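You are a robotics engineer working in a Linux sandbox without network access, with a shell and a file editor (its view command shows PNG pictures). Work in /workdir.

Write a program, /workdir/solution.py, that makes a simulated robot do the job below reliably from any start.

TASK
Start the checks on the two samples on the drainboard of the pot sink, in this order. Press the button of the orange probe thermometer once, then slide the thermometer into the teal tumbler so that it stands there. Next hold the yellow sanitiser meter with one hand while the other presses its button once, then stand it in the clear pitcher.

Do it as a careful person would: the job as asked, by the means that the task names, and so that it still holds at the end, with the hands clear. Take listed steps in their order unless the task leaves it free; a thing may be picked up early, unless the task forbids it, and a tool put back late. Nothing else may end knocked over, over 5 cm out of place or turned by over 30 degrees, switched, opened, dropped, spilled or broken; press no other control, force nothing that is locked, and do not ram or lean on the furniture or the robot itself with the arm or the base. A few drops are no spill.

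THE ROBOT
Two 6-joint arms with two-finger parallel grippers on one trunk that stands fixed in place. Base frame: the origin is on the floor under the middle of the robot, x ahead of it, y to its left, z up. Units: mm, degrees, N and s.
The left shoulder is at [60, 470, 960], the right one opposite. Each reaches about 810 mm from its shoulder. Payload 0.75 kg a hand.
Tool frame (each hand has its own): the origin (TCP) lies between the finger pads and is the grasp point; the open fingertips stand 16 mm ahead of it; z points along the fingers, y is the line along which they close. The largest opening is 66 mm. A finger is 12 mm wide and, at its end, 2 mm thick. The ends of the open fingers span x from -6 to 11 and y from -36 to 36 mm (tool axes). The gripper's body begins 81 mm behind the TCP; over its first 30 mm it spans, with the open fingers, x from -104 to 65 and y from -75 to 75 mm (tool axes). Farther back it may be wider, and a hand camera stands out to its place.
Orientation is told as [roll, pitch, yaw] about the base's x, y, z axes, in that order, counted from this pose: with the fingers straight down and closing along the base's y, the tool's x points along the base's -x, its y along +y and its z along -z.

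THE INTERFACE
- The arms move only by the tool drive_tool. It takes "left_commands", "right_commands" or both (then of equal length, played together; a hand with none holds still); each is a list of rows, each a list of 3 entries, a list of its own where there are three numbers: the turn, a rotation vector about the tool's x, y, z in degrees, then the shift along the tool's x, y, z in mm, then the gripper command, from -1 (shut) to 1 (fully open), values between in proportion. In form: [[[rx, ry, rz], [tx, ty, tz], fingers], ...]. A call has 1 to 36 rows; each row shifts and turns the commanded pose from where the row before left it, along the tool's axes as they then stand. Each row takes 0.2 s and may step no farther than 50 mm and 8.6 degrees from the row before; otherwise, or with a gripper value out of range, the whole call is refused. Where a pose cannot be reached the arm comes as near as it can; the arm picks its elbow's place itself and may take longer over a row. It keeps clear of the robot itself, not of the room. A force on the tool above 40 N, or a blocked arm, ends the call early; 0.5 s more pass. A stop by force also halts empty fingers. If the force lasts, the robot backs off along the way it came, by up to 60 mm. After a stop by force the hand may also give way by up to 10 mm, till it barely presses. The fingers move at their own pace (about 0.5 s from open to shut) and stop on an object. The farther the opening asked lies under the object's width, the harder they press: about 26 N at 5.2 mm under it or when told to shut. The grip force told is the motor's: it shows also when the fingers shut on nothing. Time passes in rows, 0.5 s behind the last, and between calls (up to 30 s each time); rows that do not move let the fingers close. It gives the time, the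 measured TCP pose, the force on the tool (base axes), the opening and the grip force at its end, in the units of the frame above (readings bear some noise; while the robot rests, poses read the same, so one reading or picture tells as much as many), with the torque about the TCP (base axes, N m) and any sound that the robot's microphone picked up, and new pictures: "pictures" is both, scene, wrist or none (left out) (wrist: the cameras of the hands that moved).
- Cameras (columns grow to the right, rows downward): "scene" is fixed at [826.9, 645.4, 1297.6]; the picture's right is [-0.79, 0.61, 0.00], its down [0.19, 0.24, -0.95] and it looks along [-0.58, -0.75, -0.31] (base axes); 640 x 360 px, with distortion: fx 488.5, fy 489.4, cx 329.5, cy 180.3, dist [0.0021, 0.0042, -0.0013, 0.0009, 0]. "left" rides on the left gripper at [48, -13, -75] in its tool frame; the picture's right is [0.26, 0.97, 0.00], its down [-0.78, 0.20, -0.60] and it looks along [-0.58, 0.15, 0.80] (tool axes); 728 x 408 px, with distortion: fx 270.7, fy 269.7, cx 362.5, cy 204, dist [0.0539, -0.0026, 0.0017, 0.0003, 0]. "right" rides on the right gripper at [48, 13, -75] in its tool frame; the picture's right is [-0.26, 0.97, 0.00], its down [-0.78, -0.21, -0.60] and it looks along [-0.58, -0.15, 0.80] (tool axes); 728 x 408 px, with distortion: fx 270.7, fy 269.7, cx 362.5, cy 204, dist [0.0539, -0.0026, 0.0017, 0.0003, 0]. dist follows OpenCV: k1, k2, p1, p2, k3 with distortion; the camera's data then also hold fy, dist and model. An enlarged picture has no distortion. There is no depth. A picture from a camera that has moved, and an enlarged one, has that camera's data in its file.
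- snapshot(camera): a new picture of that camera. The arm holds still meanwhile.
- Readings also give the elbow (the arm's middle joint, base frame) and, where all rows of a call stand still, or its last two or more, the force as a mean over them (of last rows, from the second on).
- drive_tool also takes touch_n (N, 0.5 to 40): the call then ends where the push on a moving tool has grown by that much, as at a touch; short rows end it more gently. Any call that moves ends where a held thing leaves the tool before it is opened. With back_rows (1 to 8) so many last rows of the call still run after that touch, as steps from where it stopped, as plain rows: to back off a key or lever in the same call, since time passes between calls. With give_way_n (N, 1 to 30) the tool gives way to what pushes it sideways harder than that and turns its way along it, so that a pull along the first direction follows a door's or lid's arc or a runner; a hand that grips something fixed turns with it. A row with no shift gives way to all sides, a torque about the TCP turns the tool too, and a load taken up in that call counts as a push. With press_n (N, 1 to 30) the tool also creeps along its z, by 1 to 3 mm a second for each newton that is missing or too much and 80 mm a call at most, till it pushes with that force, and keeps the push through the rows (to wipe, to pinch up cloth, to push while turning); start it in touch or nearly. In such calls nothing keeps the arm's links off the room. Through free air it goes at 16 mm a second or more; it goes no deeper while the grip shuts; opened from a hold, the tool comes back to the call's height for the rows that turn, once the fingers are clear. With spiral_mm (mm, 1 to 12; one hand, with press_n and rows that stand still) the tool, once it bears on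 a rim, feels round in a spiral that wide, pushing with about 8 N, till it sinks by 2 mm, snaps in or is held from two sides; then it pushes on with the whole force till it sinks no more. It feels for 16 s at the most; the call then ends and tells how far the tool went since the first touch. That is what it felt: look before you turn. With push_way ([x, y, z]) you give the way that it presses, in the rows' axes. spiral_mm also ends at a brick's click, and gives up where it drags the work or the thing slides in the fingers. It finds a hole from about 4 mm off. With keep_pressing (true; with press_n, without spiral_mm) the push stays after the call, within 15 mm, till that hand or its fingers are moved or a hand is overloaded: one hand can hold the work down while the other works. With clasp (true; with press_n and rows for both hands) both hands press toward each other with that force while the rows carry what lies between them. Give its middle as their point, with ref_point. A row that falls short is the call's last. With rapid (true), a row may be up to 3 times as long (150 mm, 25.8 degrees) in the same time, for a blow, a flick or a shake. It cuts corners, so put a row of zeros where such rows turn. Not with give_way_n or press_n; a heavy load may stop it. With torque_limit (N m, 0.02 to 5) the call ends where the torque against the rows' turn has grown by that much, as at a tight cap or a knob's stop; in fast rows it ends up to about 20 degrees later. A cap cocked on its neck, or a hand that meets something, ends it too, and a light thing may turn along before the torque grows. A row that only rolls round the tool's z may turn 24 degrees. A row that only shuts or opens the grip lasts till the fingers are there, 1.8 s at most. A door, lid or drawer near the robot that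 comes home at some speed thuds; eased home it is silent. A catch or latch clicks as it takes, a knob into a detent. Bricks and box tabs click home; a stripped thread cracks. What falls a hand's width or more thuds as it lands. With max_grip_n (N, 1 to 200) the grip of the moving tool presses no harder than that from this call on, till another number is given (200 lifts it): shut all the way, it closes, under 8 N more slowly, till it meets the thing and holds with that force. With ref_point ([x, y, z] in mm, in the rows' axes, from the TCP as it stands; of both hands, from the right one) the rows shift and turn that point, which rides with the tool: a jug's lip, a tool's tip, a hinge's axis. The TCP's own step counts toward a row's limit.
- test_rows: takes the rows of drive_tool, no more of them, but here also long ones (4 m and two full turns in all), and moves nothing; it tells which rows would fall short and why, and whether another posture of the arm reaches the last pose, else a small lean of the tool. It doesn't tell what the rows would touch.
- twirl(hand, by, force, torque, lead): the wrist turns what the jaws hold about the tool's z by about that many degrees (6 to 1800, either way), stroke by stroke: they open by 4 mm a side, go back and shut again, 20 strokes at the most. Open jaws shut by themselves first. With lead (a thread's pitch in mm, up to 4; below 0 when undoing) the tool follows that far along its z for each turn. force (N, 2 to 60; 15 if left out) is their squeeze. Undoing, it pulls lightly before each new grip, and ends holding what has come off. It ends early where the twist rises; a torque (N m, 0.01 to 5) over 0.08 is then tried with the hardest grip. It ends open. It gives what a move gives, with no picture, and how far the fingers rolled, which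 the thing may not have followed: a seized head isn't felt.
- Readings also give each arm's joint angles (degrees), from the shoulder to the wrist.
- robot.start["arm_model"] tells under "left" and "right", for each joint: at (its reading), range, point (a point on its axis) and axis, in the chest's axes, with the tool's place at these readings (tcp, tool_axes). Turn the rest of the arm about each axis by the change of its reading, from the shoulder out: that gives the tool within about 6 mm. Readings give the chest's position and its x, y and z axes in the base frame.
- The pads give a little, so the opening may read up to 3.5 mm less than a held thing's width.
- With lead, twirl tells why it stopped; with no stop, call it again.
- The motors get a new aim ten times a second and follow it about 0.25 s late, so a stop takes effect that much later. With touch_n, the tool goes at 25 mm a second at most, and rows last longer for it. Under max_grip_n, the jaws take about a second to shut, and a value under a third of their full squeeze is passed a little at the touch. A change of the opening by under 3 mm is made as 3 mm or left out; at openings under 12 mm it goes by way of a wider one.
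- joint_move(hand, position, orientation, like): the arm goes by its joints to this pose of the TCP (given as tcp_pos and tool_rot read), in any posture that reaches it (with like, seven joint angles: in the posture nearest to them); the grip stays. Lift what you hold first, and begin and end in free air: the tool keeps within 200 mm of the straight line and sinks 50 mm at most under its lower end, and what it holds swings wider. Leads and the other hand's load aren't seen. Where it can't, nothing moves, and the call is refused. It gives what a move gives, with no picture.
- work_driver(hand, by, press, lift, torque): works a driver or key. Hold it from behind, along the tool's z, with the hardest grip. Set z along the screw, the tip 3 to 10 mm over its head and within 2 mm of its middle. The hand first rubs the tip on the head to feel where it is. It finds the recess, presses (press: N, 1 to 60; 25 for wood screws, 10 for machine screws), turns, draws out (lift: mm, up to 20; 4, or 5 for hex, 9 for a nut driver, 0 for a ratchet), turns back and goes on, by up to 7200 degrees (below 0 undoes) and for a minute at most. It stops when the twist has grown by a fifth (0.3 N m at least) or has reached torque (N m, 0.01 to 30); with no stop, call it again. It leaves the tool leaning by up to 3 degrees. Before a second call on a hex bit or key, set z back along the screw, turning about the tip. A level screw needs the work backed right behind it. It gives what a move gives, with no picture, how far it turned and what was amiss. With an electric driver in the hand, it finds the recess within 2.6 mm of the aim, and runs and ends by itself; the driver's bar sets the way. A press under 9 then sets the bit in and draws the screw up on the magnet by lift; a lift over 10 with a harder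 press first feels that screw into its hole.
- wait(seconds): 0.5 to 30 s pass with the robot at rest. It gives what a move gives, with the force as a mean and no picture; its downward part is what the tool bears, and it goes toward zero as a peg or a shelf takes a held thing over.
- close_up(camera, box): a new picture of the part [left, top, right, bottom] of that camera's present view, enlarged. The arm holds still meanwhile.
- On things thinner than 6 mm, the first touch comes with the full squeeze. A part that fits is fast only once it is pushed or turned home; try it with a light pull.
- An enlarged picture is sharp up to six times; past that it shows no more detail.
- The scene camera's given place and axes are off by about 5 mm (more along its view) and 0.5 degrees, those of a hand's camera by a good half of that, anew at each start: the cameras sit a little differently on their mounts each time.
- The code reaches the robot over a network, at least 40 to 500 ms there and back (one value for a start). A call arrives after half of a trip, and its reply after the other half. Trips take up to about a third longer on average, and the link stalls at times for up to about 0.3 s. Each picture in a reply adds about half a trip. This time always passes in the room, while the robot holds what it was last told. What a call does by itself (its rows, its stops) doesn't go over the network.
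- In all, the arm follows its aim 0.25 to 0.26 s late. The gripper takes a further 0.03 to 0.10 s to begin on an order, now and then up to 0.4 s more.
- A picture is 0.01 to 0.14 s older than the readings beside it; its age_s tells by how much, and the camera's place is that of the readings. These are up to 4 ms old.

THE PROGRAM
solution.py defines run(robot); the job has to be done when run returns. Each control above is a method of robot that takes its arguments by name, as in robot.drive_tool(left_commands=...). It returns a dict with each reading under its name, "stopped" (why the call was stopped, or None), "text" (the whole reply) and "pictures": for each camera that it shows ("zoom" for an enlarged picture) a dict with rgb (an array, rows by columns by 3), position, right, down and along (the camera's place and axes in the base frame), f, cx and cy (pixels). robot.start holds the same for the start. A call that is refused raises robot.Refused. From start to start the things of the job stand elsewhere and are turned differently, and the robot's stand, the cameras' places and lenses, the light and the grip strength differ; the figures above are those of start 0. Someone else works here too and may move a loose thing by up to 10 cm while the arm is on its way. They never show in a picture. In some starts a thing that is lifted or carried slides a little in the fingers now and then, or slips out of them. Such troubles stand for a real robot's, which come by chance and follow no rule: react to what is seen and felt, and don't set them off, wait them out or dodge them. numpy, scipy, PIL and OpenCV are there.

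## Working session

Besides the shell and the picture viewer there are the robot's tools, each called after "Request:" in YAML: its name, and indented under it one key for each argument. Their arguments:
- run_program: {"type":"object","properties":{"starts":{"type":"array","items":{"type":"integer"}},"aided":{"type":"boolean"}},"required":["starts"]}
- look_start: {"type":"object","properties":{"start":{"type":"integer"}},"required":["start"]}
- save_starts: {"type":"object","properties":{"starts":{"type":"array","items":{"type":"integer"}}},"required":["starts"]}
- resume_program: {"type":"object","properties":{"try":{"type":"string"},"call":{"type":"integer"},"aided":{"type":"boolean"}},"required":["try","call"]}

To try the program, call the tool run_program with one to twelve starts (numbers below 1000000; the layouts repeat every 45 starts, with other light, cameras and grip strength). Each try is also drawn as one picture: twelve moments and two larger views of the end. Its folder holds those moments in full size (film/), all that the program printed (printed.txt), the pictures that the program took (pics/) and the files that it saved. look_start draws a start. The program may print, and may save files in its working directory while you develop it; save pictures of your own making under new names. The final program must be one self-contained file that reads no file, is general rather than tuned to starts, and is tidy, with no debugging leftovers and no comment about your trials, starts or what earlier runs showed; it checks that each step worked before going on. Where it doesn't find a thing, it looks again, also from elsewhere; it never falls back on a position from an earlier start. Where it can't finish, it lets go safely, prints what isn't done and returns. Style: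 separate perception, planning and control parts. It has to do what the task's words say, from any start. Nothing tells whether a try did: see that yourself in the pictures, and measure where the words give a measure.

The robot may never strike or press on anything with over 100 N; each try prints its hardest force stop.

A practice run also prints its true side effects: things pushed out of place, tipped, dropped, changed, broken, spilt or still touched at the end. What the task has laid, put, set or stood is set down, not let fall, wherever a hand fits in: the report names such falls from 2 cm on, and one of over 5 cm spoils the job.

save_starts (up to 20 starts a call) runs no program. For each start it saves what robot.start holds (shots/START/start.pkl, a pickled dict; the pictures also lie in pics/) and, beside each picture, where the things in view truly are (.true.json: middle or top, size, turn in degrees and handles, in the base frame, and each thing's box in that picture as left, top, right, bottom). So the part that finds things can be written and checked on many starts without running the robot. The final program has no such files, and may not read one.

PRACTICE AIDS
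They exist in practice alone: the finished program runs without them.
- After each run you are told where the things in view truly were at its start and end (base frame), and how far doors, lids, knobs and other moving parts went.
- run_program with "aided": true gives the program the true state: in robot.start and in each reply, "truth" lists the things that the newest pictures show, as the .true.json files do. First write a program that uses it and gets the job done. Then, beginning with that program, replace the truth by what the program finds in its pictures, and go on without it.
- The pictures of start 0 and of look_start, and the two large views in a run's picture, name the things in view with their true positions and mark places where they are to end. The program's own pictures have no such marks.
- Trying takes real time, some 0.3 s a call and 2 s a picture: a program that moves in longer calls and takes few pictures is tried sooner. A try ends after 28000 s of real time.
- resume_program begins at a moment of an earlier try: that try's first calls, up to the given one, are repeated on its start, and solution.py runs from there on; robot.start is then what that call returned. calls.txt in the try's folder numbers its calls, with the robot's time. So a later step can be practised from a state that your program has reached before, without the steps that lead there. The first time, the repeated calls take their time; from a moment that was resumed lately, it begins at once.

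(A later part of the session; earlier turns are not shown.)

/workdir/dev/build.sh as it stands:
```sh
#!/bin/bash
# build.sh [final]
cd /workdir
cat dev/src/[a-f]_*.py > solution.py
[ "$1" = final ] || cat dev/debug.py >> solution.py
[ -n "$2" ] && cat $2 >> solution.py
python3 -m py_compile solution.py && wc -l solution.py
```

```bash
cd /workdir; cat dev/src/b_see.py
```

```text
# ======================================================================================
# Perception
# ======================================================================================

SEARCH_AREA = np.array([(180.0, -620.0), (820.0, 520.0)])
HANDLE_YAWS = np.arange(0.0, 360, 5)
COLOUR_LEVEL = {"orange": 35.0, "yellow": 35.0, "teal": 10.0, "pink": 2.2}


class View:
    """A picture with its lens, its camera's pose and a mask of what the robot hides."""

    def __init__(self, picture, camera_pose):
        self.rgb, self.pose = picture["rgb"], camera_pose
        self.focal = np.array([picture["f"], picture.get("fy", picture["f"])])
        self.centre = np.array([picture["cx"], picture["cy"]])
        self.distortion = np.array(picture.get("dist", np.zeros(5)), float)
        self.size = np.array(self.rgb.shape[1::-1])
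        self.hidden = np.zeros(self.rgb.shape[:2], np.uint8)
        self._colours = {}

    def depth(self, points):
        return (points - place(self.pose)) @ self.pose[:3, Z]

    def scale(self, point):
        """Pixels per mm at a point."""
        return self.focal[0] / max(self.depth(point), 20.0)

    def pixels(self, points):
        local = (points - place(self.pose)) @ self.pose[:3, :3]
        depth = np.maximum(local[..., Z], 1.0)
        x, y = local[..., X] / depth, local[..., Y] / depth
        k1, k2, p1, p2, _ = self.distortion
        r2 = np.minimum(x * x + y * y, 4.0)
        radial = 1 + k1 * r2 + k2 * r2 * r2
        return np.stack([x * radial + 2 * p1 * x * y + p2 * (r2 + 2 * x * x),
                         y * radial + 2 * p2 * x * y + p1 * (r2 + 2 * y * y)], -1) * self.focal + self.centre

    def rays(self, pixels):
        plain = (np.asarray(pixels, float).reshape(-1, 1, 2) - self.centre) / self.focal
        plain = cv2.undistortPoints(plain, np.eye(3), self.distortion).reshape(-1, 2)
        return np.c_[plain, np.ones(len(plain))] @ self.pose[:3, :3].T

    def on_level(self, pixels, z):
        """Where the rays through the pixels meet the height z (far off if they never do)."""
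        rays, origin = self.rays(pixels), place(self.pose)
        return origin + rays * ((z - origin[Z]) / np.minimum(rays[:, Z], -1e-3))[:, None]

    def sample(self, image, pixels):
        flat = np.asarray(pixels, np.float32).reshape(-1, 2)
        padded = np.resize(flat, (len(flat) // 1000 + 1, 1000, 2))
        values = cv2.remap(image, padded, None, cv2.INTER_LINEAR, borderMode=cv2.BORDER_REPLICATE)
        return values.ravel()[:len(flat)].reshape(np.shape(pixels)[:-1])

    def shows(self, pixels):
        framed = ((pixels > 2) & (pixels < self.size - 3)).all(-1)
        return framed & (self.sample(self.hidden, pixels) == 0)

    def paint(self, mask, points, value=1):
        corners = np.clip(self.pixels(points), -4000, 4000).astype(np.float32)
        cv2.fillConvexPoly(mask, np.round(cv2.convexHull(corners) * 8).astype(np.int32), value, shift=3)

    def hide_hull(self, points):
        if self.depth(points).max() > 10:
            self.paint(self.hidden, points)

    def hide_balls(self, centres, radii):
        rim = ring(1, 0, count=12) @ self.pose[:3, :3].T
        for centre, radius in zip(centres, radii):
            if self.depth(centre) > radius:
                self.hide_hull(centre + rim * radius)

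    @cached_property
    def balanced(self):
        """The picture with its colour cast taken out; the steel around is taken as grey."""
        image = cv2.GaussianBlur(self.rgb.astype(np.float32), (0, 0), 0.8)
        some = image[::4, ::4].reshape(-1, 3)
        tint = some / (some.mean(1, keepdims=True) + 1e-3)
        greyish = (some.mean(1) > 50) & (some.max(1) < 248) & (abs(tint - 1).max(1) < 0.2)
        return image / np.median(tint[greyish], 0) if greyish.sum() > 50 else image

    @cached_property
    def lightness(self):
        return np.log(self.balanced.max(2) + 20)

    def colour(self, name):
        """How strong a colour is at each pixel, and a mask of the pixels that have it."""
        if name not in self._colours:
            image = cv2.GaussianBlur(self.balanced, (0, 0), 1.2) if name == "pink" else self.balanced
            r, g, b = cv2.split(image)
            if name == "orange":
                strength = r - g
                member = (strength > 0.25 * r) & (abs(g - b) < 0.6 * strength)
            elif name == "yellow":
                strength = np.minimum(r, 1.15 * g) - b
                member = (strength > 0.3 * g) & (r > 0.9 * g) & (g - b > r - g)
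            elif name == "teal":
                strength = np.minimum(g - r, 0.3 * g)
                member = (strength > 0.15 * g) & (b > r + 0.3 * strength) & (b < g + 0.4 * strength)
            else:
                tint = 100 * np.minimum((r + b) / 2 - g, 2.5 * (b - g)) / (g + 20)
                member = (tint < 20) & (r < 1.45 * g) & (g > 45)
                strength = np.clip(tint, 0, 5) * member
            self._colours[name] = strength, (member & (strength > COLOUR_LEVEL[name])).astype(np.uint8)
        return self._colours[name]


@dataclass
class Sighting:
    """A thing's pose as one picture shows it; the covariance is in the thing's own axes."""
    pose: np.ndarray
    covariance: np.ndarray
    quality: float


# --- Fitting a model's outlines to the edges in a picture ---

def outline(view, thing, T):
    """Model points on the thing's colour edges, and normals that point out of the colour."""
    images = [view.pixels(carry(T, s.points)).astype(np.float32) for s in thing.shapes]
    orders = [cv2.convexHull(image, returnPoints=False).ravel() for image in images]
    hulls = [image[order] for image, order in zip(images, orders)]
    face_shown = place(inverse(T), place(view.pose))[Z] > BODY[Z] + 5
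    points, normals = [], []
    for index, (shape, order, hull) in enumerate(zip(thing.shapes, orders, hulls)):
        if shape.colour == 0 or (shape.colour < 0 and not face_shown):
            continue
        sides = np.roll(hull, -1, 0) - hull
        ends = np.cumsum(length(sides) + 1e-6)
        along = np.linspace(0, ends[-1], shape.samples, endpoint=False)
        side = np.searchsorted(ends, along, side="right")
        share = (1 - (ends[side] - along) / (length(sides[side]) + 1e-6))[:, None]
        pixels = hull[side] + share * sides[side]
        keep = np.ones(len(pixels), bool)
        for other, other_hull in enumerate(hulls):
            if other != index:
                inside = np.array([cv2.pointPolygonTest(other_hull, (float(u), float(v)), True)
                                   for u, v in pixels])
                keep &= inside > 2.5 if other == 0 else inside < -1.5
        corners = shape.points[order]
        points.append((corners[side] * (1 - share) + np.roll(corners, -1, 0)[side] * share)[keep])
        normal = sides[side][:, ::-1] * (1, -1) * shape.colour
        normals.append((normal / (length(normal)[:, None] + 1e-6))[keep])
    return np.concatenate(points), np.concatenate(normals)


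def find_edges(view, image, pixels, normals, reach):
    """The place and size of the steepest fall of the image along each normal, within reach."""
    steps = np.arange(-np.ceil(reach) - 1.5, np.ceil(reach) + 1.6, 0.5)
    values = view.sample(image, pixels[:, None] + steps[:, None] * normals[:, None])
    fall, steps = values[:, :-6] - values[:, 6:], steps[3:-3]
    best = np.clip((fall * (1 - 0.3 * (steps / steps[-1]) ** 2)).argmax(1), 1, len(steps) - 2)
    before, peak, after = (fall[np.arange(len(fall)), best + k] for k in (-1, 0, 1))
    fraction = np.clip((before - after) / np.minimum(before - 2 * peak + after, -1e-6), -2, 2) / 4
    return pixels + (steps[best] + fraction)[:, None] * normals, peak


def robust_step(misses, slopes, tolerance, prior_miss, prior_spread):
    """One reweighted least-squares step, and the information matrix that goes with it."""
    weights = 1 / (1 + (misses / tolerance) ** 2) / (3 * max(tolerance, 0.5)) ** 2
    information = slopes.T * weights @ slopes + np.diag(1 / prior_spread ** 2)
    pull = slopes.T @ (weights * misses) + prior_miss / prior_spread ** 2
    return -np.linalg.solve(information, pull), information


def overlap(view, thing, T):
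    """How well the model's coloured area and the picture's agree, from 0 to 1."""
    member = view.colour(thing.colour)[1] > 0
    model = np.zeros_like(view.hidden)
    view.paint(model, carry(T, thing.shapes[0].points))
    margin = 2 * int(5 * view.scale(place(T))) + 3
    near = cv2.dilate(model, np.ones((margin, margin), np.uint8)) > 0
    if place(inverse(T), place(view.pose))[Z] > BODY[Z]:
        for shape in thing.shapes:
            if shape.colour < 0:
                view.paint(model, carry(T, shape.points), 0)
    known = near & (member | (view.hidden == 0))
    return (known & member & (model > 0)).sum() / max((known & (member | (model > 0))).sum(), 1)


def fit_pose(view, thing, start, spread):
    """Refine a pose, known to within spread, on the picture's colour edges."""
    strength, member = view.colour(thing.colour)
    T, scale = start, view.scale(place(start))
    blur = 2.0 if thing is PITCHER else 1.0
    for reach in (10, 7, 4, 3, 2, 2):
        points, normals = outline(view, thing, T)
        pixels = view.pixels(carry(T, points))
        shown = view.shows(pixels) & view.shows(pixels + 2 * normals)
        if shown.sum() < 25:
            return None
        points, normals, pixels = points[shown], normals[shown], pixels[shown]
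        edges, fall = find_edges(view, strength, pixels, normals, max(3, blur * reach * scale))
        good = fall > max(0.25 * np.percentile(fall, 80), 0.2 * COLOUR_LEVEL[thing.colour])
        good &= view.shows(edges + 2 * normals)
        if good.sum() < 20:
            return None
        tolerance = blur * max(0.5, reach * scale / 5)

        def misses(step):
            return ((view.pixels(carry(nudge(T, step), points[good])) - edges[good]) * normals[good]).sum(1)

        for _ in range(2):
            step, information = robust_step(misses(np.zeros(6)), jacobian(misses, 6), tolerance,
                                            offset(start, T), spread)
            T = nudge(T, step)
    support = (abs(misses(np.zeros(6))) < 2.5 * tolerance).sum() / len(points)
    return Sighting(T, np.linalg.inv(information) + model_doubt(view, thing, T),
                    support * overlap(view, thing, T))


def model_doubt(view, thing, T):
    """The part of a fit's covariance that comes from the model and not from the pixels."""
    sight = place(inverse(T), place(view.pose))
    range_share, across, angle = {PITCHER: (0.06, 2.5, 8.0), TUMBLER: (0.02, 1.0, 2.5)}.get(
        thing, (0.008, 0.5, 1.2))
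    pixel = 1 / view.scale(place(T))
    covariance = np.diag(np.repeat([np.hypot(across, pixel / 2), np.hypot(angle, pixel)], 3) ** 2)
    covariance[:3, :3] += np.outer(sight, sight) * (range_share ** 2 + (0.012 * pixel) ** 2)
    return covariance


def fit_camera_shift(view, hand):
    """How far a hand's camera sits off its given mount, from the outline of the open fingers.
    The view's pose is that mount in the tool frame."""
    lines = finger_outlines(hand)
    share = np.linspace(0.12, 0.88, 8)[:, None, None, None]
    points = (lines[:, :-1] + share * np.diff(lines, axis=1)).reshape(-1, 3)
    ahead = (lines[:, :-1] + (share + 0.02) * np.diff(lines, axis=1)).reshape(-1, 3)
    normals = (view.pixels(ahead) - view.pixels(points))[:, ::-1] * (1, -1)
    normals /= length(normals)[:, None]
    moved = np.zeros(3)
    for reach in (24, 16, 10, 6, 3, 3):
        edges, fall = find_edges(view, -view.lightness, view.pixels(points - moved), normals, reach)
        good = fall > 0.25

        def misses(step):
            return ((view.pixels(points[good] - moved - step) - edges[good]) * normals[good]).sum(1)

        for _ in range(3):
            moved = moved + robust_step(misses(np.zeros(3)), jacobian(misses, 3), reach / 5,
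                                        moved, np.full(3, 20.0))[0]
    return moved, (abs(misses(np.zeros(3))) < 1).sum() / len(points)


# --- Searching ---

def coloured_at(view, thing, poses, points):
    """For each pose, the share of the model points that show the thing's colour; a hidden
    point counts half."""
    pixels = view.pixels(carry(poses, points))
    framed = ((pixels > 0) & (pixels < view.size - 1)).all(-1)
    member = view.sample(view.colour(thing.colour)[1], pixels) * framed
    return np.where((member == 0) & ~view.shows(pixels), 0.5, member).mean(-1)


def likeness(view, thing, poses, pixels):
    """A quick score for each pose: does the model explain these coloured pixels, and no more?"""
    if isinstance(thing, Vessel):
        (low_radius, low), (high_radius, high) = thing.coloured
        levels = np.linspace(low, high, 5)
        radii = np.linspace(low_radius, high_radius, 5)
        spots = np.array([view.on_level(pixels, BOARD_Z + z)[:, :2] for z in levels])
        apart = length(spots - place(poses)[:, None, None, :2])
        explained = (apart < radii[:, None] + 3).any(1).mean(-1)
        points = np.concatenate([ring(0.8 * r, z, count=8) for r, z in zip(radii, levels)])
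        return explained + coloured_at(view, thing, poses, points)
    back = inverse(poses)
    origin = place(back, place(view.pose))[:, None]
    rays = view.rays(pixels) @ np.swapaxes(back[:, :3, :3], 1, 2) + 1e-9
    ends = np.stack([(-BODY - origin) / rays, (BODY - origin) / rays])
    explained = (ends.min(0).max(-1) < ends.max(0).min(-1)).mean(-1)
    plain = [(x, y, 9) for x in (-52, -42, -8, 4, 16, 53) for y in (-11, 0, 11)]
    patches = [(DISPLAY_X + x, y, 12) for x in (-5, 5) for y in (-9, 9)] + [KEY_TOP, (35, 0, 17)] * 2
    patched = np.where(origin[:, 0, Z] > BODY[Z] + 5, 1 - coloured_at(view, thing, poses, patches), 0.4)
    return explained + coloured_at(view, thing, poses, plain) + 0.5 * patched


def coloured_pixels(view, thing, around, radius):
    """A sample of the clearly coloured pixels whose rays pass near a point."""
    strength, member = view.colour(thing.colour)
    pixels = np.argwhere(member)[:, ::-1]
    if len(pixels) < 20:
        return None
    pixels = pixels[::len(pixels) // 3000 + 1]
    rays = view.rays(pixels)
    pixels = pixels[length(np.cross(rays / length(rays)[:, None], around - place(view.pose))) < radius]
    if len(pixels) < 20:
        return None
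    values = strength[pixels[:, 1], pixels[:, 0]]
    pixels = pixels[values > 0.45 * np.percentile(values, 90)]
    return pixels[np.linspace(0, len(pixels) - 1, 90).astype(int)]


def best_fit(view, thing, poses, spread, tries=3):
    """Fit from the most promising of the given poses and return the best sighting, if any."""
    pixels = coloured_pixels(view, thing, place(poses).mean(0), 100)
    if pixels is None:
        return None
    scores, sightings = likeness(view, thing, poses, pixels), []
    probes = np.array([(-60, 0, 0), (60, 0, 0), (0, 0, 25)]) * isinstance(thing, Instrument)
    for _ in range(tries):
        start = poses[scores.argmax()]
        sightings.append(fit_pose(view, thing, start, spread))
        if sightings[-1] and sightings[-1].quality > 0.8:
            break
        scores[length(carry(poses, probes) - carry(start, probes)).max(-1) < 20] = -1
    best = max(filter(None, sightings), key=lambda s: s.quality, default=None)
    return best if best and best.quality > (0.3 if thing is PITCHER else 0.45) else None


def resting_poses(thing, point):
    """Poses in which a thing may rest on the board near a point."""
    if isinstance(thing, Vessel):
        x, y = grid(range(-48, 49, 6), range(-48, 49, 6))
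        return shift(point[X] + x, point[Y] + y, BOARD_Z)
    yaw, x, y = grid(range(0, 360, 10), range(-48, 49, 8), range(-16, 17, 8))
    return shift(point[X], point[Y], BOARD_Z + BODY[Z]) @ turn(Z, yaw) @ shift(x, y)


def find_on_board(view, thing):
    """Search the whole picture for a thing that rests on the board."""
    count, _, stats, centres = cv2.connectedComponentsWithStats(view.colour(thing.colour)[1])
    height = np.mean([z for _, z in thing.coloured]) if isinstance(thing, Vessel) else 16
    spread = np.array([30, 30, 20, 5, 5, 20 if isinstance(thing, Instrument) else 1], float)
    seeds, best = [], None
    for blob in 1 + np.argsort(-stats[1:, cv2.CC_STAT_AREA])[:12]:
        point = view.on_level(centres[blob], BOARD_Z + height)[0]
        area = stats[blob, cv2.CC_STAT_AREA] / view.scale(point) ** 2
        in_area = ((point[:2] > SEARCH_AREA[0]) & (point[:2] < SEARCH_AREA[1])).all()
        if not in_area or not 400 < area < 30000 or any(length(point - s) < 45 for s in seeds):
            continue
        seeds.append(point)
        found = best_fit(view, thing, resting_poses(thing, point), spread)
        if found and (best is None or found.quality > best.quality):
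            best = found
        if len(seeds) == 4 or (best and best.quality > 0.75):
            break
    return best


# --- Colourless things: the board's rims and the pitcher's handle ---

def tube_edge(view, lines, radius, contrast):
    """For each line of points, how clearly the picture grows darker at the outline on the left
    of a tube along it: from -1 to 1, and zero where the tube is hidden or seen end-on."""
    sight, along = lines - place(view.pose), np.gradient(lines, axis=-2)
    left = np.cross(along, sight) / (length(along) * length(sight))[..., None]
    weights = length(left)
    left /= weights[..., None] + 1e-9
    pixels = view.pixels(lines + radius * left)
    step = view.pixels(lines + (radius + 2.5) * left) - pixels
    step *= np.maximum(1.5 / (length(step) + 1e-6), 1)[..., None]
    fall = view.sample(view.lightness, pixels - step) - view.sample(view.lightness, pixels + step)
    return (np.tanh(fall / contrast) * weights * view.shows(pixels) * (view.depth(lines) > 50)).mean(-1)


def light_tube(view, lines, radius):
    """How clearly a tube that is lighter than its background runs along each line, or near it."""
    slips = np.c_[tuple(grid((-2, 2), (-2, 2), (0,)))] @ view.pose[:3, :3].T
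    return np.max([tube_edge(view, lines + slip, radius, 0.04)
                   + tube_edge(view, lines[..., ::-1, :] + slip, radius, 0.04) for slip in slips], 0) / 2


def handle_scores(view, T):
    """The evidence for each way that the handle of the pitcher at T may point."""
    return light_tube(view, carry(T @ turn(Z, HANDLE_YAWS), resample(HANDLE, 40)), HANDLE_RADIUS)


def find_board(views, footprints):
    """The board's frame, from the outer sides of its rims and the sink's edge, which enclose
    the footprints of the things on it."""

    def evidence(frames, start, end, radius):
        lines = carry(frames, resample([start, end], 40))
        return np.array([tube_edge(view, lines, radius, 0.15) for view in views])

    def fit(yaw):
        x, y, _ = carry(turn(Z, -yaw), footprints).T
        frames = turn(Z, yaw) @ shift(x.min() - np.arange(10, 200, 2), y.mean(), BOARD_Z)
        front = evidence(frames, (0, -280, RIM_HEIGHT), (0, 280, RIM_HEIGHT), RIM_RADIUS).sum(0)
        gaps = np.arange(4, max(BOARD_WIDTH + 20 - np.ptp(y), 40), 2)
        frames = frames[front.argmax()] @ shift(y=y.max() - y.mean() + gaps)
        sides = (evidence(frames, (20, 0, RIM_HEIGHT), (540, 0, RIM_HEIGHT), RIM_RADIUS)
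                 + abs(evidence(frames, (80, -BOARD_WIDTH, 0), (480, -BOARD_WIDTH, 0), 0))).sum(0)
        return front.max() + sides.max(), frames[sides.argmax()]

    rough = max(np.arange(-60.0, 61, 2), key=lambda yaw: fit(yaw)[0])
    return max((fit(rough + more) for more in np.arange(-1.5, 1.6, 0.5)), key=lambda found: found[0])[1]
```

```bash
cd /workdir; cat dev/src/a_model.py; cat dev/t40.py dev/dry.sh
```

```text
"""Start the checks on the two samples on the drainboard.

The thermometer's button is pressed and the thermometer is stood in the tumbler. Then one hand
holds the meter up while the other presses its button, and the meter is stood in the pitcher.

Parts: models, perception, planning, control, job. Units are mm and degrees. A pose is a 4 x 4
matrix in the base frame; most geometric functions also take stacks of poses.
"""
from copy import deepcopy
from dataclasses import dataclass
from functools import cached_property, partial
from itertools import product

import cv2
import numpy as np
from scipy.sparse.csgraph import dijkstra
from scipy.spatial.distance import cdist
from scipy.spatial.transform import Rotation

# ======================================================================================
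# Models: geometry, the robot and the things
# ======================================================================================

X, Y, Z = 0, 1, 2
UP = np.array([0.0, 0.0, 1.0])


def pose(axes=None, origin=(0, 0, 0)):
    axes, origin = np.eye(3) if axes is None else np.asarray(axes), np.asarray(origin, float)
    T = np.zeros(np.broadcast_shapes(axes.shape[:-2], origin.shape[:-1]) + (4, 4))
    T[..., :3, :3], T[..., :3, 3], T[..., 3, 3] = axes, origin, 1
    return T


def shift(x=0, y=0, z=0):
    return pose(origin=np.stack(np.broadcast_arrays(x, y, z), -1))


def turn(axis, degrees):
    angle = np.radians(degrees)
    i, j = (axis + 1) % 3, (axis + 2) % 3
    T = np.tile(np.eye(4), np.shape(angle) + (1, 1))
    T[..., i, i] = T[..., j, j] = np.cos(angle)
    T[..., j, i], T[..., i, j] = np.sin(angle), -np.sin(angle)
    return T


def inverse(T):
    axes = np.swapaxes(T[..., :3, :3], -1, -2)
    return pose(axes, -(axes @ T[..., :3, 3:])[..., 0])


def carry(T, points):
    """Points given in the frame T, in the frame that T is given in."""
    return np.asarray(points, float) @ np.swapaxes(T[..., :3, :3], -1, -2) + T[..., None, :3, 3]


def place(T, point=(0, 0, 0)):
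    return carry(T, [point])[..., 0, :]


def nudge(T, step):
    """T shifted by step[:3] and turned by the rotation vector step[3:], in its own axes."""
    return T @ pose(Rotation.from_rotvec(step[3:], degrees=True).as_matrix(), step[:3])


def offset(A, B):
    """The step that nudges A into B."""
    T = inverse(A) @ B
    return np.r_[T[:3, 3], Rotation.from_matrix(T[:3, :3]).as_rotvec(degrees=True)]


def heading(T):
    """The direction of a frame's x axis seen from above."""
    return np.degrees(np.arctan2(T[..., Y, X], T[..., X, X]))


def roll_toward(direction, step=90):
    """The turn about x, in whole steps, that brings the z axis nearest to a direction."""
    return step * np.round(np.degrees(np.arctan2(-direction[Y], direction[Z])) / step)


def length(vectors):
    return np.linalg.norm(vectors, axis=-1)


def between(value, limits):
    return limits[0] < value < limits[1]


def grid(*axes):
    """Every combination of the given values, as one flat array for each axis."""
    return [a.ravel().astype(float) for a in np.meshgrid(*axes, indexing="ij")]


def ring(radius, z, x=0.0, count=24):
    angle = np.linspace(0, 2 * np.pi, count, endpoint=False)
    return np.c_[x + radius * np.cos(angle), radius * np.sin(angle), np.full(count, z)]


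def resample(line, count):
    knots = np.linspace(0, len(line) - 1, count)
    return np.stack([np.interp(knots, range(len(line)), column) for column in np.transpose(line)], -1)


def jacobian(function, size, step=0.02):
    return np.stack([(function(e) - function(-e)) / (2 * step) for e in np.eye(size) * step], -1)


# --- The robot ---

SIDE = {"left": 1, "right": -1}
OTHER = {"left": "right", "right": "left"}
UPPER_ARM, FOREARM, HAND_LENGTH = (60.0, 0.0, 300.0), 300.0, 200.0
MAX_OPENING = 66.0
FINGERTIP = (3.7, 0.0, 16.0)


def shoulder(hand):
    return np.array([60.0, 470.0 * SIDE[hand], 960.0])


def arm_frames(hand, q):
    """The frames of the elbow and the tool at the joint angles q."""
    q, side = np.asarray(q, float), SIDE[hand]
    elbow = (shift(*shoulder(hand)) @ turn(Z, -side * q[..., 0]) @ turn(Y, q[..., 1])
             @ shift(*UPPER_ARM) @ turn(Y, q[..., 2]))
    tool = (elbow @ shift(z=FOREARM) @ turn(Z, -side * q[..., 3]) @ turn(Y, q[..., 4])
            @ turn(Z, -side * q[..., 5]) @ shift(z=HAND_LENGTH))
    return elbow, tool


def tool_pose(hand, q):
    return arm_frames(hand, q)[1]


def joint_angles(hand, tool):
    """The joint angles for a tool pose, with elbow up and wrist bent down; NaN out of reach."""
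    wrist = place(tool, (0, 0, -HAND_LENGTH)) - shoulder(hand)
    upper, crook = length(UPPER_ARM), np.arctan2(UPPER_ARM[X], UPPER_ARM[Z])
    cosine = (length(wrist) ** 2 - upper ** 2 - FOREARM ** 2) / (2 * upper * FOREARM)
    bend = np.arccos(np.where(abs(cosine) <= 1, cosine, np.nan))
    swing = np.arctan2(wrist[..., Y], wrist[..., X])
    lean = (np.arctan2(length(wrist[..., :2]), wrist[..., Z])
            - np.arctan2(FOREARM * np.sin(bend), upper + FOREARM * np.cos(bend)))
    M = turn(Y, -np.degrees(lean + bend)) @ turn(Z, -np.degrees(swing)) @ tool
    side = SIDE[hand]
    return np.degrees(np.stack([
        -side * swing, lean - crook, bend + crook,
        -side * np.arctan2(M[..., 1, 2], M[..., 0, 2]), np.arccos(np.clip(M[..., 2, 2], -1, 1)),
        -side * np.arctan2(M[..., 2, 1], -M[..., 2, 0])], -1))


def camera_mount(hand):
    """A hand's camera in its tool frame, as built: axes right, down, along."""
    side = SIDE[hand]
    axes = np.array([[0.256 * side, 0.967, 0.0], [-0.776, 0.206 * side, -0.596],
                     [-0.577, 0.153 * side, 0.803]]).T
    return pose(Rotation.from_matrix(axes).as_matrix(), (48.3, -13.0 * side, -75.0))


def finger_balls(opening):
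    """Balls (x, y, z, radius) that cover the fingers."""
    finger = [(3.5, 1, 12, 4), (3, 2, 4, 7), (1, 5, -8, 11), (0, 10, -24, 16), (-14, 12, -40, 14),
              (16, 12, -36, 14), (0, 12, -60, 21)]
    return np.array([(x, s * (opening / 2 + y), z, r) for s in (-1, 1) for x, y, z, r in finger])


def body_balls(hand):
    """Balls that cover the gripper's rail, its two camera housings and the wrist."""
    side = SIDE[hand]
    rail = [(x, y, -92, 20) for x in (-13, 13) for y in (-59, -30, 0, 30, 59)]
    housing = [(x, y, z, 23) for x, z in ((-94, -104), (-68, -117)) for y in (-10, 10)]
    camera = [(55, -13 * side, -86, 14), (37, -13 * side, -92, 12)]
    wrist = [(-42, 0, -120, 18), (0, 0, -125, 35), (0, 0, -162, 34), (0, 0, -200, 36)]
    return np.array(rail + housing + camera + wrist, float)


def arm_balls(hand, q, opening):
    """Centres and radii of balls that cover the whole arm: fingers, gripper, links."""
    elbow, tool = arm_frames(hand, q)
    gripper = np.r_[finger_balls(opening), body_balls(hand)]
    forearm = carry(elbow, [(0, 0, z) for z in range(0, 261, 43)])
    base = shoulder(hand)
    upper = base + (place(elbow) - base)[..., None, :] * np.linspace(0.1, 0.85, 5)[:, None]
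    centres = np.concatenate([carry(tool, gripper[:, :3]), forearm, upper], -2)
    return centres, np.r_[gripper[:, 3], [36] * 7, [48] * 5]


FINGER_BALL_COUNT = len(finger_balls(0))


def finger_hulls(opening):
    """Sets of points whose convex hulls just contain the fingers."""
    blade = [(16.5, -2.5, 10, 1.5), (-21, -18, 16, 17)]
    root = [(-20, -18, 16, 17), (-29, -24, 28, 22), (-72, -28, 24, 26)]
    return [np.array([(x, s * (opening / 2 + y), z) for z, low, high, outer in sections
                      for x in (low, high) for y in (-0.5, outer)])
            for s in (-1, 1) for sections in (blade, root)]


def finger_outlines(hand):
    """The outlines of the open fingertips as the hand's camera sees them, in the tool frame."""
    near = [(11.9, -49.1, -8), (9.0, -33.3, 16), (-1.4, -33.2, 16), (-14.4, -36.9, -16)]
    far = [(-14.5, 36.5, -20), (-1.5, 32.8, 16), (8.7, 32.8, 16), (13.3, 44.8, -8)]
    return (np.array([near, far]) * (1, SIDE[hand], 1))[:, ::SIDE[hand]]


# --- The things ---

# The board's frame lies in its front left corner, under the middle of its rolled rims; x runs to
# the back and y to the left. The sink begins at its right edge, and other things stand at its back.
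BOARD_Z, BOARD_WIDTH, FREE_DEPTH = 893.0, 605.0, 360.0
RIM_HEIGHT, RIM_RADIUS = 32.0, 19.0

# An instrument's frame lies in the middle of its body: x runs from the probe to the button's
# end, z out of the face with the button and the display.
BODY = np.array([60.0, 19.0, 11.0])
KEY_TOP = (35.0, 0.0, 23.0)
DISPLAY_X = -25.0

# A vessel's frame lies in the middle of its foot, z up; the pitcher's handle is on its x.
VESSEL_FLOOR = 4.0
HANDLE = np.array([(65, 0, 152), (90, 0, 153), (103, 0, 146), (112, 0, 132), (116, 0, 112),
                   (115, 0, 90), (110, 0, 67), (100, 0, 49), (86, 0, 35), (64, 0, 28)], float)
HANDLE_RADIUS = 7.5
SPOUT = (-70.0, 0.0, 165.0)


@dataclass(frozen=True)
class Shape:
    """A convex part. colour is 1 where it has the thing's colour, -1 where it is a patch
    without that colour, and 0 where it only hides other outlines."""
    points: np.ndarray
    colour: int
    samples: int


@dataclass(frozen=True)
class Instrument:
    name: str
    colour: str
    tip_x: float
    probe_radius: float

    @cached_property
    def shapes(self):
        a, b = np.radians(grid(range(0, 91, 18), range(0, 91, 18)))
        corner = BODY - (8, 8, 8.3) + 8 * np.c_[np.cos(a) * np.cos(b), np.sin(a) * np.cos(b), np.sin(b)]
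        body = np.concatenate([corner * signs for signs in product((-1, 1), repeat=3)])
        x, top = KEY_TOP[X], KEY_TOP[Z]
        bezel = np.r_[ring(10.4, 11, x), ring(10.4, 15.2, x)]
        key = np.r_[ring(7.7, 12, x), ring(7.7, top - 1.8, x), ring(6.2, top - 0.3, x)]
        display = np.c_[tuple(grid((DISPLAY_X - 10.3, DISPLAY_X + 10.3), (-17, 17), (10.5, 12.4)))]
        radius = self.probe_radius + 1
        probe = np.r_[ring(radius, -BODY[X] + 1), ring(radius, self.tip_x)][:, ::-1]
        return [Shape(body, 1, 120), Shape(bezel, -1, 30), Shape(key, -1, 24),
                Shape(display, -1, 40), Shape(probe, 0, 0)]

    @cached_property
    def balls(self):
        body = [(x, y, 0, 13) for x in (-49, -25, 0, 25, 49) for y in (-8, 8)]
        radius = self.probe_radius + 1
        probe = [(x, 0, 0, radius) for x in np.linspace(self.tip_x + radius, -70, 7)]
        return np.array(body + probe + [(KEY_TOP[X], 0, 15, 9)], float)

    @cached_property
    def footprint(self):
        return np.array([(self.tip_x, 0, 0)] + [BODY * (x, y, 0) for x in (-1, 1) for y in (-1, 1)])


@dataclass(frozen=True)
class Vessel:
    """coloured gives the coloured part's (radius, z) at both ends. rest tells how far off the
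    middle an instrument is let go: at its tip, and the other way at the rim."""
    name: str
    colour: str
    radius: float
    height: float
    coloured: tuple
    rest: tuple

    @cached_property
    def shapes(self):
        return [Shape(np.concatenate([ring(r, z, count=36) for r, z in self.coloured]), 1, 100)]

    @cached_property
    def footprint(self):
        return ring(self.coloured[0][0], 0, count=8)


THERMOMETER = Instrument("thermometer", "orange", tip_x=-175.0, probe_radius=2.0)
METER = Instrument("meter", "yellow", tip_x=-183.0, probe_radius=6.5)
TUMBLER = Vessel("tumbler", "teal", 38.0, 125.0, coloured=((28.5, 1), (38, 125)), rest=(14, 16))
PITCHER = Vessel("pitcher", "pink", 64.0, 167.0, coloured=((51, 4), (54, 54)), rest=(24, 38))
THINGS = (TUMBLER, THERMOMETER, METER, PITCHER)


"""offline dry run of the whole plan on true layouts"""
from rec import *
import time
g = S.__dict__; globals().update({k: v for k, v in g.items() if not k.startswith('__') and k not in ('start',)})
BO = pickle.load(open('/workdir/dev/boards.pkl', 'rb'))
def true_world(s):
    w0, vs, TR = surveyed(s); w = World(start(s)); bias = np.mean([place(w0.pose(t)) - place(TR[t]) for t in TR], 0)
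    for th in THINGS: w.put_on_board(th, TR[th])
    w.handle_scores = -1. * (abs((HANDLE_YAWS - heading(TR[PITCHER]) + 180) % 360 - 180) > 7)
    w.board = shift(-bias[0], -bias[1]) @ BO[s]; f = np.concatenate([carry(w.pose(t), t.footprint) for t in THINGS]); w.free_depth = max(360, carry(inverse(w.board), f)[:, 0].max() + 60)
    for h in SIDE: w.readings[h] = joint_angles(h, lookouts(h)[0])
    return w
def desc(G):
    r = grasp_roll(G); G = turn(X, -r) @ G; z = G[:3, 2]; tip = place(G, FINGERTIP)
    return f"{tip[0]:.0f}/{np.degrees(np.arctan2(-z[0], -z[2])):.0f}/{np.degrees(np.arcsin(G[2, 1])):.0f}{'A' if G[0, 0] > 0 else 'B'}{int(r) or ''}"
def where(T): return f"({T[0,3]:.0f},{T[1,3]:.0f},{heading(T):.0f})"
class Dry(Job):
    def __init__(s, w): s.world, s.planner, s.out, s.exits = w, Planner(w), [], {}
    def go(s, h, T):
        q = s.world.solve(h, T); p = plan_travel(s.world, h, q); s.out.append(f'~{len(p)}' if len(p) > 1 else ''); s.world.readings[h] = q
    def park(s, h): s.go(h, lookouts(h)[0]) if abs(s.world.readings[h] - joint_angles(h, lookouts(h)[0])).max() > 1 else 0
    def come(s, th, C, tag):
        c, h, way = s.planner.choose(th, C); w = s.world
        if h is None: raise Trouble('no way ' + tag)
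        if not w.load(OTHER[h]): s.park(OTHER[h])
        w.openings[h] = C.openings[0]; s.go(h, w.pose(th) @ way[OFF]); q = w.solve(h, w.pose(th) @ way); w.readings[h] = q[AT]
        s.out.append(f"{tag} {h[0]}{c:.1f} " + (desc(way[AT]) if tag != 'P' else f"t{np.degrees(np.arccos(-way[AT][2, 2])):.0f}") + (f" j{q[:, 2].min():.0f}" if q[:, 2].min() < 52 else '')); return h, way
    def pick_up(s, th, C):
        h, way = s.come(th, C, 'G'); w = s.world; T = w.pose(th); w.openings[h] = 38; w.put(th, T, w.HELD_SPREAD, h); w.readings[h] = w.solve(h, T @ way[RAISED])
    def drag(s, th, C, picks):
        h, way = s.come(th, C, 'DRAG'); w = s.world; p = s.planner.dragging(th, h, way[AT], picks); w.put_on_board(th, p[-1]); w.readings[h] = w.solve(h, p[-1] @ way[OFF]); s.out.append(f'>{where(p[-1])}{s.planner.last_cost:.1f}')
    def lay_down(s, th, picks):
        w = s.world; h = w.holders[th]; T = s.planner.laying(th, picks); G = w.grasp(th); s.go(h, shift(z=LIFT) @ T @ G); w.put_on_board(th, T); w.readings[h] = w.solve(h, ways_to(T @ G)[OFF]); w.openings[h] = 54; s.out.append(f'LAY{where(T)}{s.planner.last_cost:.1f}')
    def all(s):
        w, P = s.world, s.planner
        for th, v in ((THERMOMETER, TUMBLER), (METER, PITCHER)):
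            C = P.PRESSES
            if th is METER or P.choose(th, C)[1] is None:
                s.take(th, P.holding_cost); h = w.holders[th]; s.park(OTHER[h]); s.go(h, P.meeting(th)); C = P.presses_beside(h, w.grasp(th)); s.out.append(f'M{where(w.pose(th))}z{w.pose(th)[2,3]-893:.0f}')
            h, way = s.come(th, C, 'P'); w.readings[h] = w.solve(h, w.pose(th) @ way[OFF]); s.park(h)
            s.take(th, lambda h, G: P.insertion(th, v, h, G)[0]); h = w.holders[th]; s.park(OTHER[h]); c, ps = P.insertion(th, v, h, w.grasp(th)); G = w.grasp(th)
            s.go(h, shift(z=10) @ w.pose(v) @ ps[0] @ G); s.out.append(f'I{c:.1f} |'); w.put(th, w.pose(v) @ ps[-1], w.STANDING_SPREAD); w.standing.add(th)
            w.readings[h] = w.solve(h, w.pose(v) @ ps[-1] @ G @ shift(z=-WITHDRAW)); w.openings[h] = 54; s.park(h)
if __name__ == '__main__':
    for s in map(int, sys.argv[1:]):
        d = Dry(true_world(s)); t0 = time.time()
        try: d.all()
        except Trouble as e: d.out.append('FAIL ' + str(e))
        print(s, *filter(None, d.out), f'{time.time() - t0:.0f}s', flush=True)
#!/bin/bash
cd /workdir/dev; export OMP_NUM_THREADS=1 OPENBLAS_NUM_THREADS=1
L=${@:-$(seq 0 34)}
echo $L | tr ' ' '\n' | xargs -P2 -n3 python3 t40.py 2>&1 | sort -n | sed 's/ ~[0-9]//g' | cut -c1-260
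```

```bash
cd /workdir; dev/build.sh debug; time dev/dry.sh 3 26 12 18 25 29 30 31
```

```text
1905 solution.py
3 P l1.4 t43 DRAG l1.9 -110/11/-27B j46 >(544,126,82)7.2 G l4.3 -8/20/8A j48 I0.2 | G l6.0 10/-30/-8B M(453,52,-56)z55 P r2.2 t55 LAY(432,74,-46)8.4 G l6.7 -8/-10/0B LAY(432,74,-46)9.7 G l8.6 -8/-10/0B LAY(432,74,-46)11.7 G l11.6 -8/-10/0B LAY(432,74,-46)14.7 
12 P l1.3 t43 G l3.1 -8/-30/0B LAY(445,69,-75)1.6 G l0.9 10/-10/0A j50 I0.4 | G r3.5 10/-30/8A M(355,64,140)z95 P l1.4 t43 LAY(354,99,90)11.2 G l5.9 -8/-10/8A LAY(325,-22,-90)9.2 G r6.3 10/-0/0A I2.3 | 11s
18 P l1.3 t43 DRAG l1.2 -110/-11/-27B >(569,318,91)1.2 G l0.5 -8/20/0A I0.3 | G l5.4 -8/-0/0A j51 LAY(462,340,-164)4.9 G l2.9 10/-20/0A M(405,159,-179)z95 P r3.0 t55 LAY(462,340,-179)5.2 G l4.1 10/-0/-8A I4.1 | 14s
25 P l0.5 t15 G l5.0 44/40/8A I0.6 | G l3.2 10/-40/0A M(405,57,-140)z95 P r0.8 t30 LAY(405,57,-75)6.7 G l4.9 -8/-10/0B LAY(405,87,-135)3.2 G r2.5 10/30/0A j51 I1.0 | 12s
26 P l0.3 t15 G l0.7 -8/-0/0A j48 I0.5 | G l4.3 10/-20/8A M(458,56,-120)z55 P r1.6 t43 LAY(458,81,-75)7.1 G l5.2 -8/-10/0A LAY(458,81,-75)8.5 G l7.2 -8/-10/0A LAY(458,81,-75)10.5 G l10.2 -8/-10/0A LAY(458,81,-75)13.5 FAIL no grasp on the meter suits 11s
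29 P l0.7 t30 G l3.4 10/-10/-15A j45 I0.3 | G r5.2 -25/-0/0A LAY(359,-77,-75)4.4 G r3.7 10/-20/-8A j52 M(358,-42,140)z55 P l1.6 t43 LAY(419,-77,-59)5.2 G r3.8 10/-0/0A j44 I2.4 | 15s
30 P r0.7 t30 DRAG l1.0 -110/-31/15B >(486,-92,-96)3.1 G r4.5 -8/20/0A LAY(386,14,-135)1.9 G l1.3 10/-10/-8A j51 I0.3 | DRAG r9.5 -110/22/-27B j52 >(344,-80,-116)6.3 G l4.5 -8/-20/-8A j45 M(356,-96,-120)z55 P r1.4 t43 LAY(356,-76,-90)1.4 G r0.9 10/10/0A I0.9 |
31 P l1.8 t43 DRAG r3.4 -160/-36/-38B j49 >(512,90,120)1.5 G l0.5 -8/20/0A I0.3 | G l3.4 -8/-30/0A M(357,56,-119)z55 P r0.8 t30 LAY(356,81,-104)2.0 G r1.8 28/20/0A I0.7 | 13s
real	1m3.350s
user	1m28.025s
sys	0m16.248s
```

```bash
cd /workdir; cat dev/rec.py dev/debug.py dev/show.py dev/log.sh | cut -c1-220
```

```text
"""helpers: load the current sources as module S, and recorded worlds"""
import glob, pickle, types, sys, numpy as np
np.set_printoptions(precision=1, suppress=True, linewidth=200)
S = types.ModuleType('S'); sys.modules['S'] = S
exec(compile(''.join(open(f).read() for f in sorted(glob.glob('/workdir/dev/src/[a-f]_*.py'))), 'S', 'exec'), S.__dict__)
BY = {t.name: t for t in S.THINGS}
def recs(run): return pickle.load(open(f'/workdir/runs/{run}/rec.pkl', 'rb'))
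def world(r, key='world'):
    d = pickle.loads(r[key]); w = S.World.__new__(S.World)
    d['anchors'] = {BY[k]: v for k, v in d['anchors'].items()}; d['holders'] = {BY[k]: v for k, v in d['holders'].items()}
    d.setdefault('doubted', [])
    for k in list(d):
        if isinstance(d[k], list) and all(isinstance(n, str) for n in d[k]): d[k] = {BY[n] for n in d[k]}
    w.__dict__.update(d); return w
import json
def start(s): return pickle.load(open(f'/workdir/shots/{s}/start.pkl', 'rb'))
def truth_poses(ts):
    T = {t['name']: t for t in ts}; o = {}
    for th, n, k in ((S.THERMOMETER, 'probe thermometer', 57.5), (S.METER, 'sanitiser meter', 61.5)):
        if n in T and n + ' on key' in T:
            d = np.subtract(T[n + ' on key']['centre'], T[n]['centre']); o[th] = S.shift(*T[n]['centre']) @ S.turn(2, np.degrees(np.arctan2(d[1], d[0]))) @ S.shift(k)
    if 'tumbler' in T: o[S.TUMBLER] = S.shift(*T['tumbler']['centre'][:2], S.BOARD_Z)
    if 'pitcher' in T: o[S.PITCHER] = S.shift(*T['pitcher']['centre'][:2], S.BOARD_Z) @ S.turn(2, T['pitcher']['yaw']) @ S.shift(-32)
    return o
def start_truth(s):
    o = truth_poses(sum((json.load(open(f'/workdir/shots/{s}/pics/000_{c}.true.json'))['things'] for c in ('scene', 'left', 'right')), []))
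    o.setdefault(S.PITCHER, S.shift(380, -130, S.BOARD_Z)); return o
_D = {}
def surveyed(s):
    """world, views by camera, true poses"""
    if not _D: _D.update(pickle.load(open('/workdir/dev/survey.pkl', 'rb')))
    d = _D[s]; w = world(d); vs = {c: S.View(p, w.camera(c)) for c, p in d['pics'].items()}
    vs['zoom'] = S.View(d['zoom'], w.camera('scene') @ d['aim'])
    for c in S.SIDE:
        for h in S.finger_hulls(66): vs[c].hide_hull(S.carry(w.tool(c), h))
    return w, vs, {BY[k]: T for k, T in d['truth'].items()}


# ---- development logging (never part of the final program) ----
import pickle as _pk, time as _tm, traceback as _tb, os as _os
np.set_printoptions(precision=1, suppress=True, linewidth=200)
_LOG = open("dev.txt", "w"); _REC = []; _TRUE = {}; _ST = {"clock": 0, "n": 0}
def _p(*a): print(f"[{_ST['n']} {_ST['clock']:.0f}]", *a, file=_LOG, flush=True)
def _truth(ts):
    T = {t['name']: t for t in ts}
    for th, n, k in ((THERMOMETER, 'probe thermometer', 57.5), (METER, 'sanitiser meter', 61.5)):
        if n in T and n + ' on key' in T:
            c, key = np.array(T[n]['centre'], float), np.array(T[n + ' on key']['centre'], float)
            _TRUE[th] = ('key', key, c, _ST['n'])
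    if 'tumbler' in T: _TRUE[TUMBLER] = ('v', np.array(T['tumbler']['centre'][:2]), 0, _ST['n'])
    if 'pitcher' in T:
        y = T['pitcher']['yaw']; _TRUE[PITCHER] = ('v', place(shift(*T['pitcher']['centre']) @ turn(Z, y), (-32, 0, 0))[:2], y, _ST['n'])
class _Robot:
    def __init__(s, r): s.r = r; s.start = r.start; s.Refused = r.Refused; _truth(r.start.get('truth', []))
    def __getattr__(s, name):
        def call(**kw):
            o = getattr(s.r, name)(**kw); _ST['n'] += 1; _ST['clock'] = o.get('clock', _ST['clock'])
            if o.get('pictures'): _truth(o.get('truth') or []); _ST['pic'] = o['pictures']; _ST['truth'] = o.get('truth')
            if name == 'drive_tool':
                h = 'left' if 'left_commands' in kw else 'right'; q = np.delete(o[h + '_joint angles'], 2)
                _p('  drive', h[0], len(kw[h + '_commands']), np.array(o[h + '_tcp_pos']), 'q', q.round().astype(int), 'F', round(float(length(np.array(o[h + '_force'])))), 'w', o[h + '_gripper_width'], o.get('heard') or
            return o
        return call
def _wrap(cls, name, show=None):
    f = getattr(cls, name)
    def g(self, *a, **k):
        args = [getattr(x, 'name', x) for x in a if isinstance(x, (str, Instrument, Vessel))]
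        if not show: _p(name, *args)
        try: r = f(self, *a, **k)
        except Trouble as e:
            if not getattr(e, 'shown', 0): _p('TROUBLE', e); e.shown = 1
            raise
        if show: show(self, r, *a, **k)
        return r
    setattr(cls, name, g)
for _n in ('survey', 'locate', 'travel', 'park', 'pick_up', 'press', 'stand', 'drag', 'lay_down', 'next_step', 'turn_over', 'unload'):
    if hasattr(Job, _n): _wrap(Job, _n)
def _desc(G):
    r = grasp_roll(G); G = turn(X, -r) @ G; z = G[:3, 2]; tip = place(G, FINGERTIP)
    return f"tip{tip} b{np.degrees(np.arctan2(-z[0], -z[2])):.0f} s{np.degrees(np.arcsin(G[2, 1])):.0f} w{np.degrees(np.arcsin(G[0, 1])):.0f} {'A' if G[0, 0] > 0 else 'B'}{int(r) or ''}"
_wrap(Planner, 'choose', lambda s, r, *a: _p('  choose', r[1], f'{r[0]:.1f}', _desc(r[2][2]) if r[1] else ''))
_wrap(Arms, 'settle', lambda s, r, h, T, within=2, point=FINGERTIP: _p('  settled', f'{s.miss(h, T, point):.1f}', offset(T, s.world.tool(h))))
_wrap(Arms, 'glide', lambda *a, **k: 0)
_obs = World.observe
def _observe(s, cam, th, si, check_only=False):
    d = offset(s.pose(th), si.pose); r = _obs(s, cam, th, si, check_only); _ST['obs'] += f" (q{si.quality:.2f} d{d.round().astype(int)} {'ok' if r else 'NO'})"; return r
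World.observe = _observe
def _plain(w):
    d = dict(w.__dict__)
    for k in ('anchors', 'holders'): d[k] = {t.name: v for t, v in d[k].items()}
    for k, v in d.items():
        if isinstance(v, set): d[k] = [t.name for t in v]
    return _pk.dumps(d)
_fnd = Eyes._find
def _find(s, cam, view, th, *a, **k):
    w = s.world; _ST['obs'] = ''; before = _plain(w)
    r = _fnd(s, cam, view, th, *a, **k); e = ''
    _REC.append(dict(n=_ST['n'], cam=cam, thing=th.name, world=before, after=_plain(w), pic=next(iter(_ST['pic'].values())), truth=_ST['truth'], found=r))
    if th in _TRUE and th in w.anchors and _TRUE[th][3] == _ST['n']:
        t = _TRUE[th]; T = w.pose(th)
        e = f"err {place(T, (35, 0, 18)) - t[1]} {place(T, (-57.5 if th is THERMOMETER else -61.5, 0, 0)) - t[2]}" if t[0] == 'key' else f"err {place(T)[:2] - t[1]}"
        if th is PITCHER: e += f" yaw {t[2]}"
    if th is PITCHER and r: y = w.handle_yaws(0.3); e += f" handle {HANDLE_YAWS[w.handle_scores.argmax()]} ({w.handle_scores.max():.1f}) n{len(y)}"
    if w.holders.get(th): e += ' held ' + _desc(w.grasp(th))
    _p('  see', cam, th.name, r, _ST['obs'], e); return r
Eyes._find = _find
_DRV = []; _drv = Arms._drive
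def _drive(s, hand, aims, *a, **k):
    w = s.world; e = dict(hand=hand, aim0=s.aims[hand].copy(), q0=w.readings[hand].copy(), aims=np.array(aims), load=bool(w.load(hand)), ok=False); _DRV.append(e)
    try: r = _drv(s, hand, aims, *a, **k); e['ok'] = True; return r
    finally: e['q1'] = w.readings[hand].copy(); e['n'] = _ST['n']
Arms._drive = _drive
_run = run
def run(robot):
    t0 = _tm.process_time()
    try: _run(_Robot(robot))
    except Exception: _p(_tb.format_exc()); raise
    finally: _pk.dump(_REC, open('rec.pkl', 'wb')); _pk.dump(_DRV, open('drv.pkl', 'wb')); _p('cpu', round(_tm.process_time() - t0))
"""show.py RUN N... : recorded pictures with the model's outline (after the fit) -> dev/m.png"""
from rec import *
import cv2
run, ns = sys.argv[1], [int(a) for a in sys.argv[2:]]
R = recs(run); ims = []
for n in ns:
    rs = [r for r in R if r['n'] == n]; r = rs[-1]; i = R.index(r)
    w = world(r, 'after'); v = S.View(r['pic'], w.camera(r['cam'])); im = r['pic']['rgb'].copy()
    for th in w.anchors:
        for sh in th.shapes:
            P = S.carry(w.pose(th), sh.points)
            if v.depth(P).min() > 5: cv2.polylines(im, [cv2.convexHull(v.pixels(P).clip(-3000, 3000).astype(np.int32))], True, (0, 255, 0), 1)
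    cv2.putText(im, f"{n} {r['cam']} {r['found']}", (5, 20), 0, 0.6, (0, 0, 255), 2)
    ims.append(cv2.resize(im, (728, 408)))
while len(ims) % 2: ims.append(np.zeros_like(ims[0]))
cv2.imwrite('/workdir/dev/m.png', np.vstack([np.hstack(ims[i:i + 2]) for i in range(0, len(ims), 2)])[..., ::-1])
#!/bin/bash
# log.sh RUN FROMCALL TOCALL
awk -v a=$2 -v b=$3 '{n=substr($1,2)+0} n>=a && n<=b' /workdir/runs/$1/dev.txt | grep -v "see scene\|\] park\|\] travel\|\] locate" | cut -c1-${4:-170}
```

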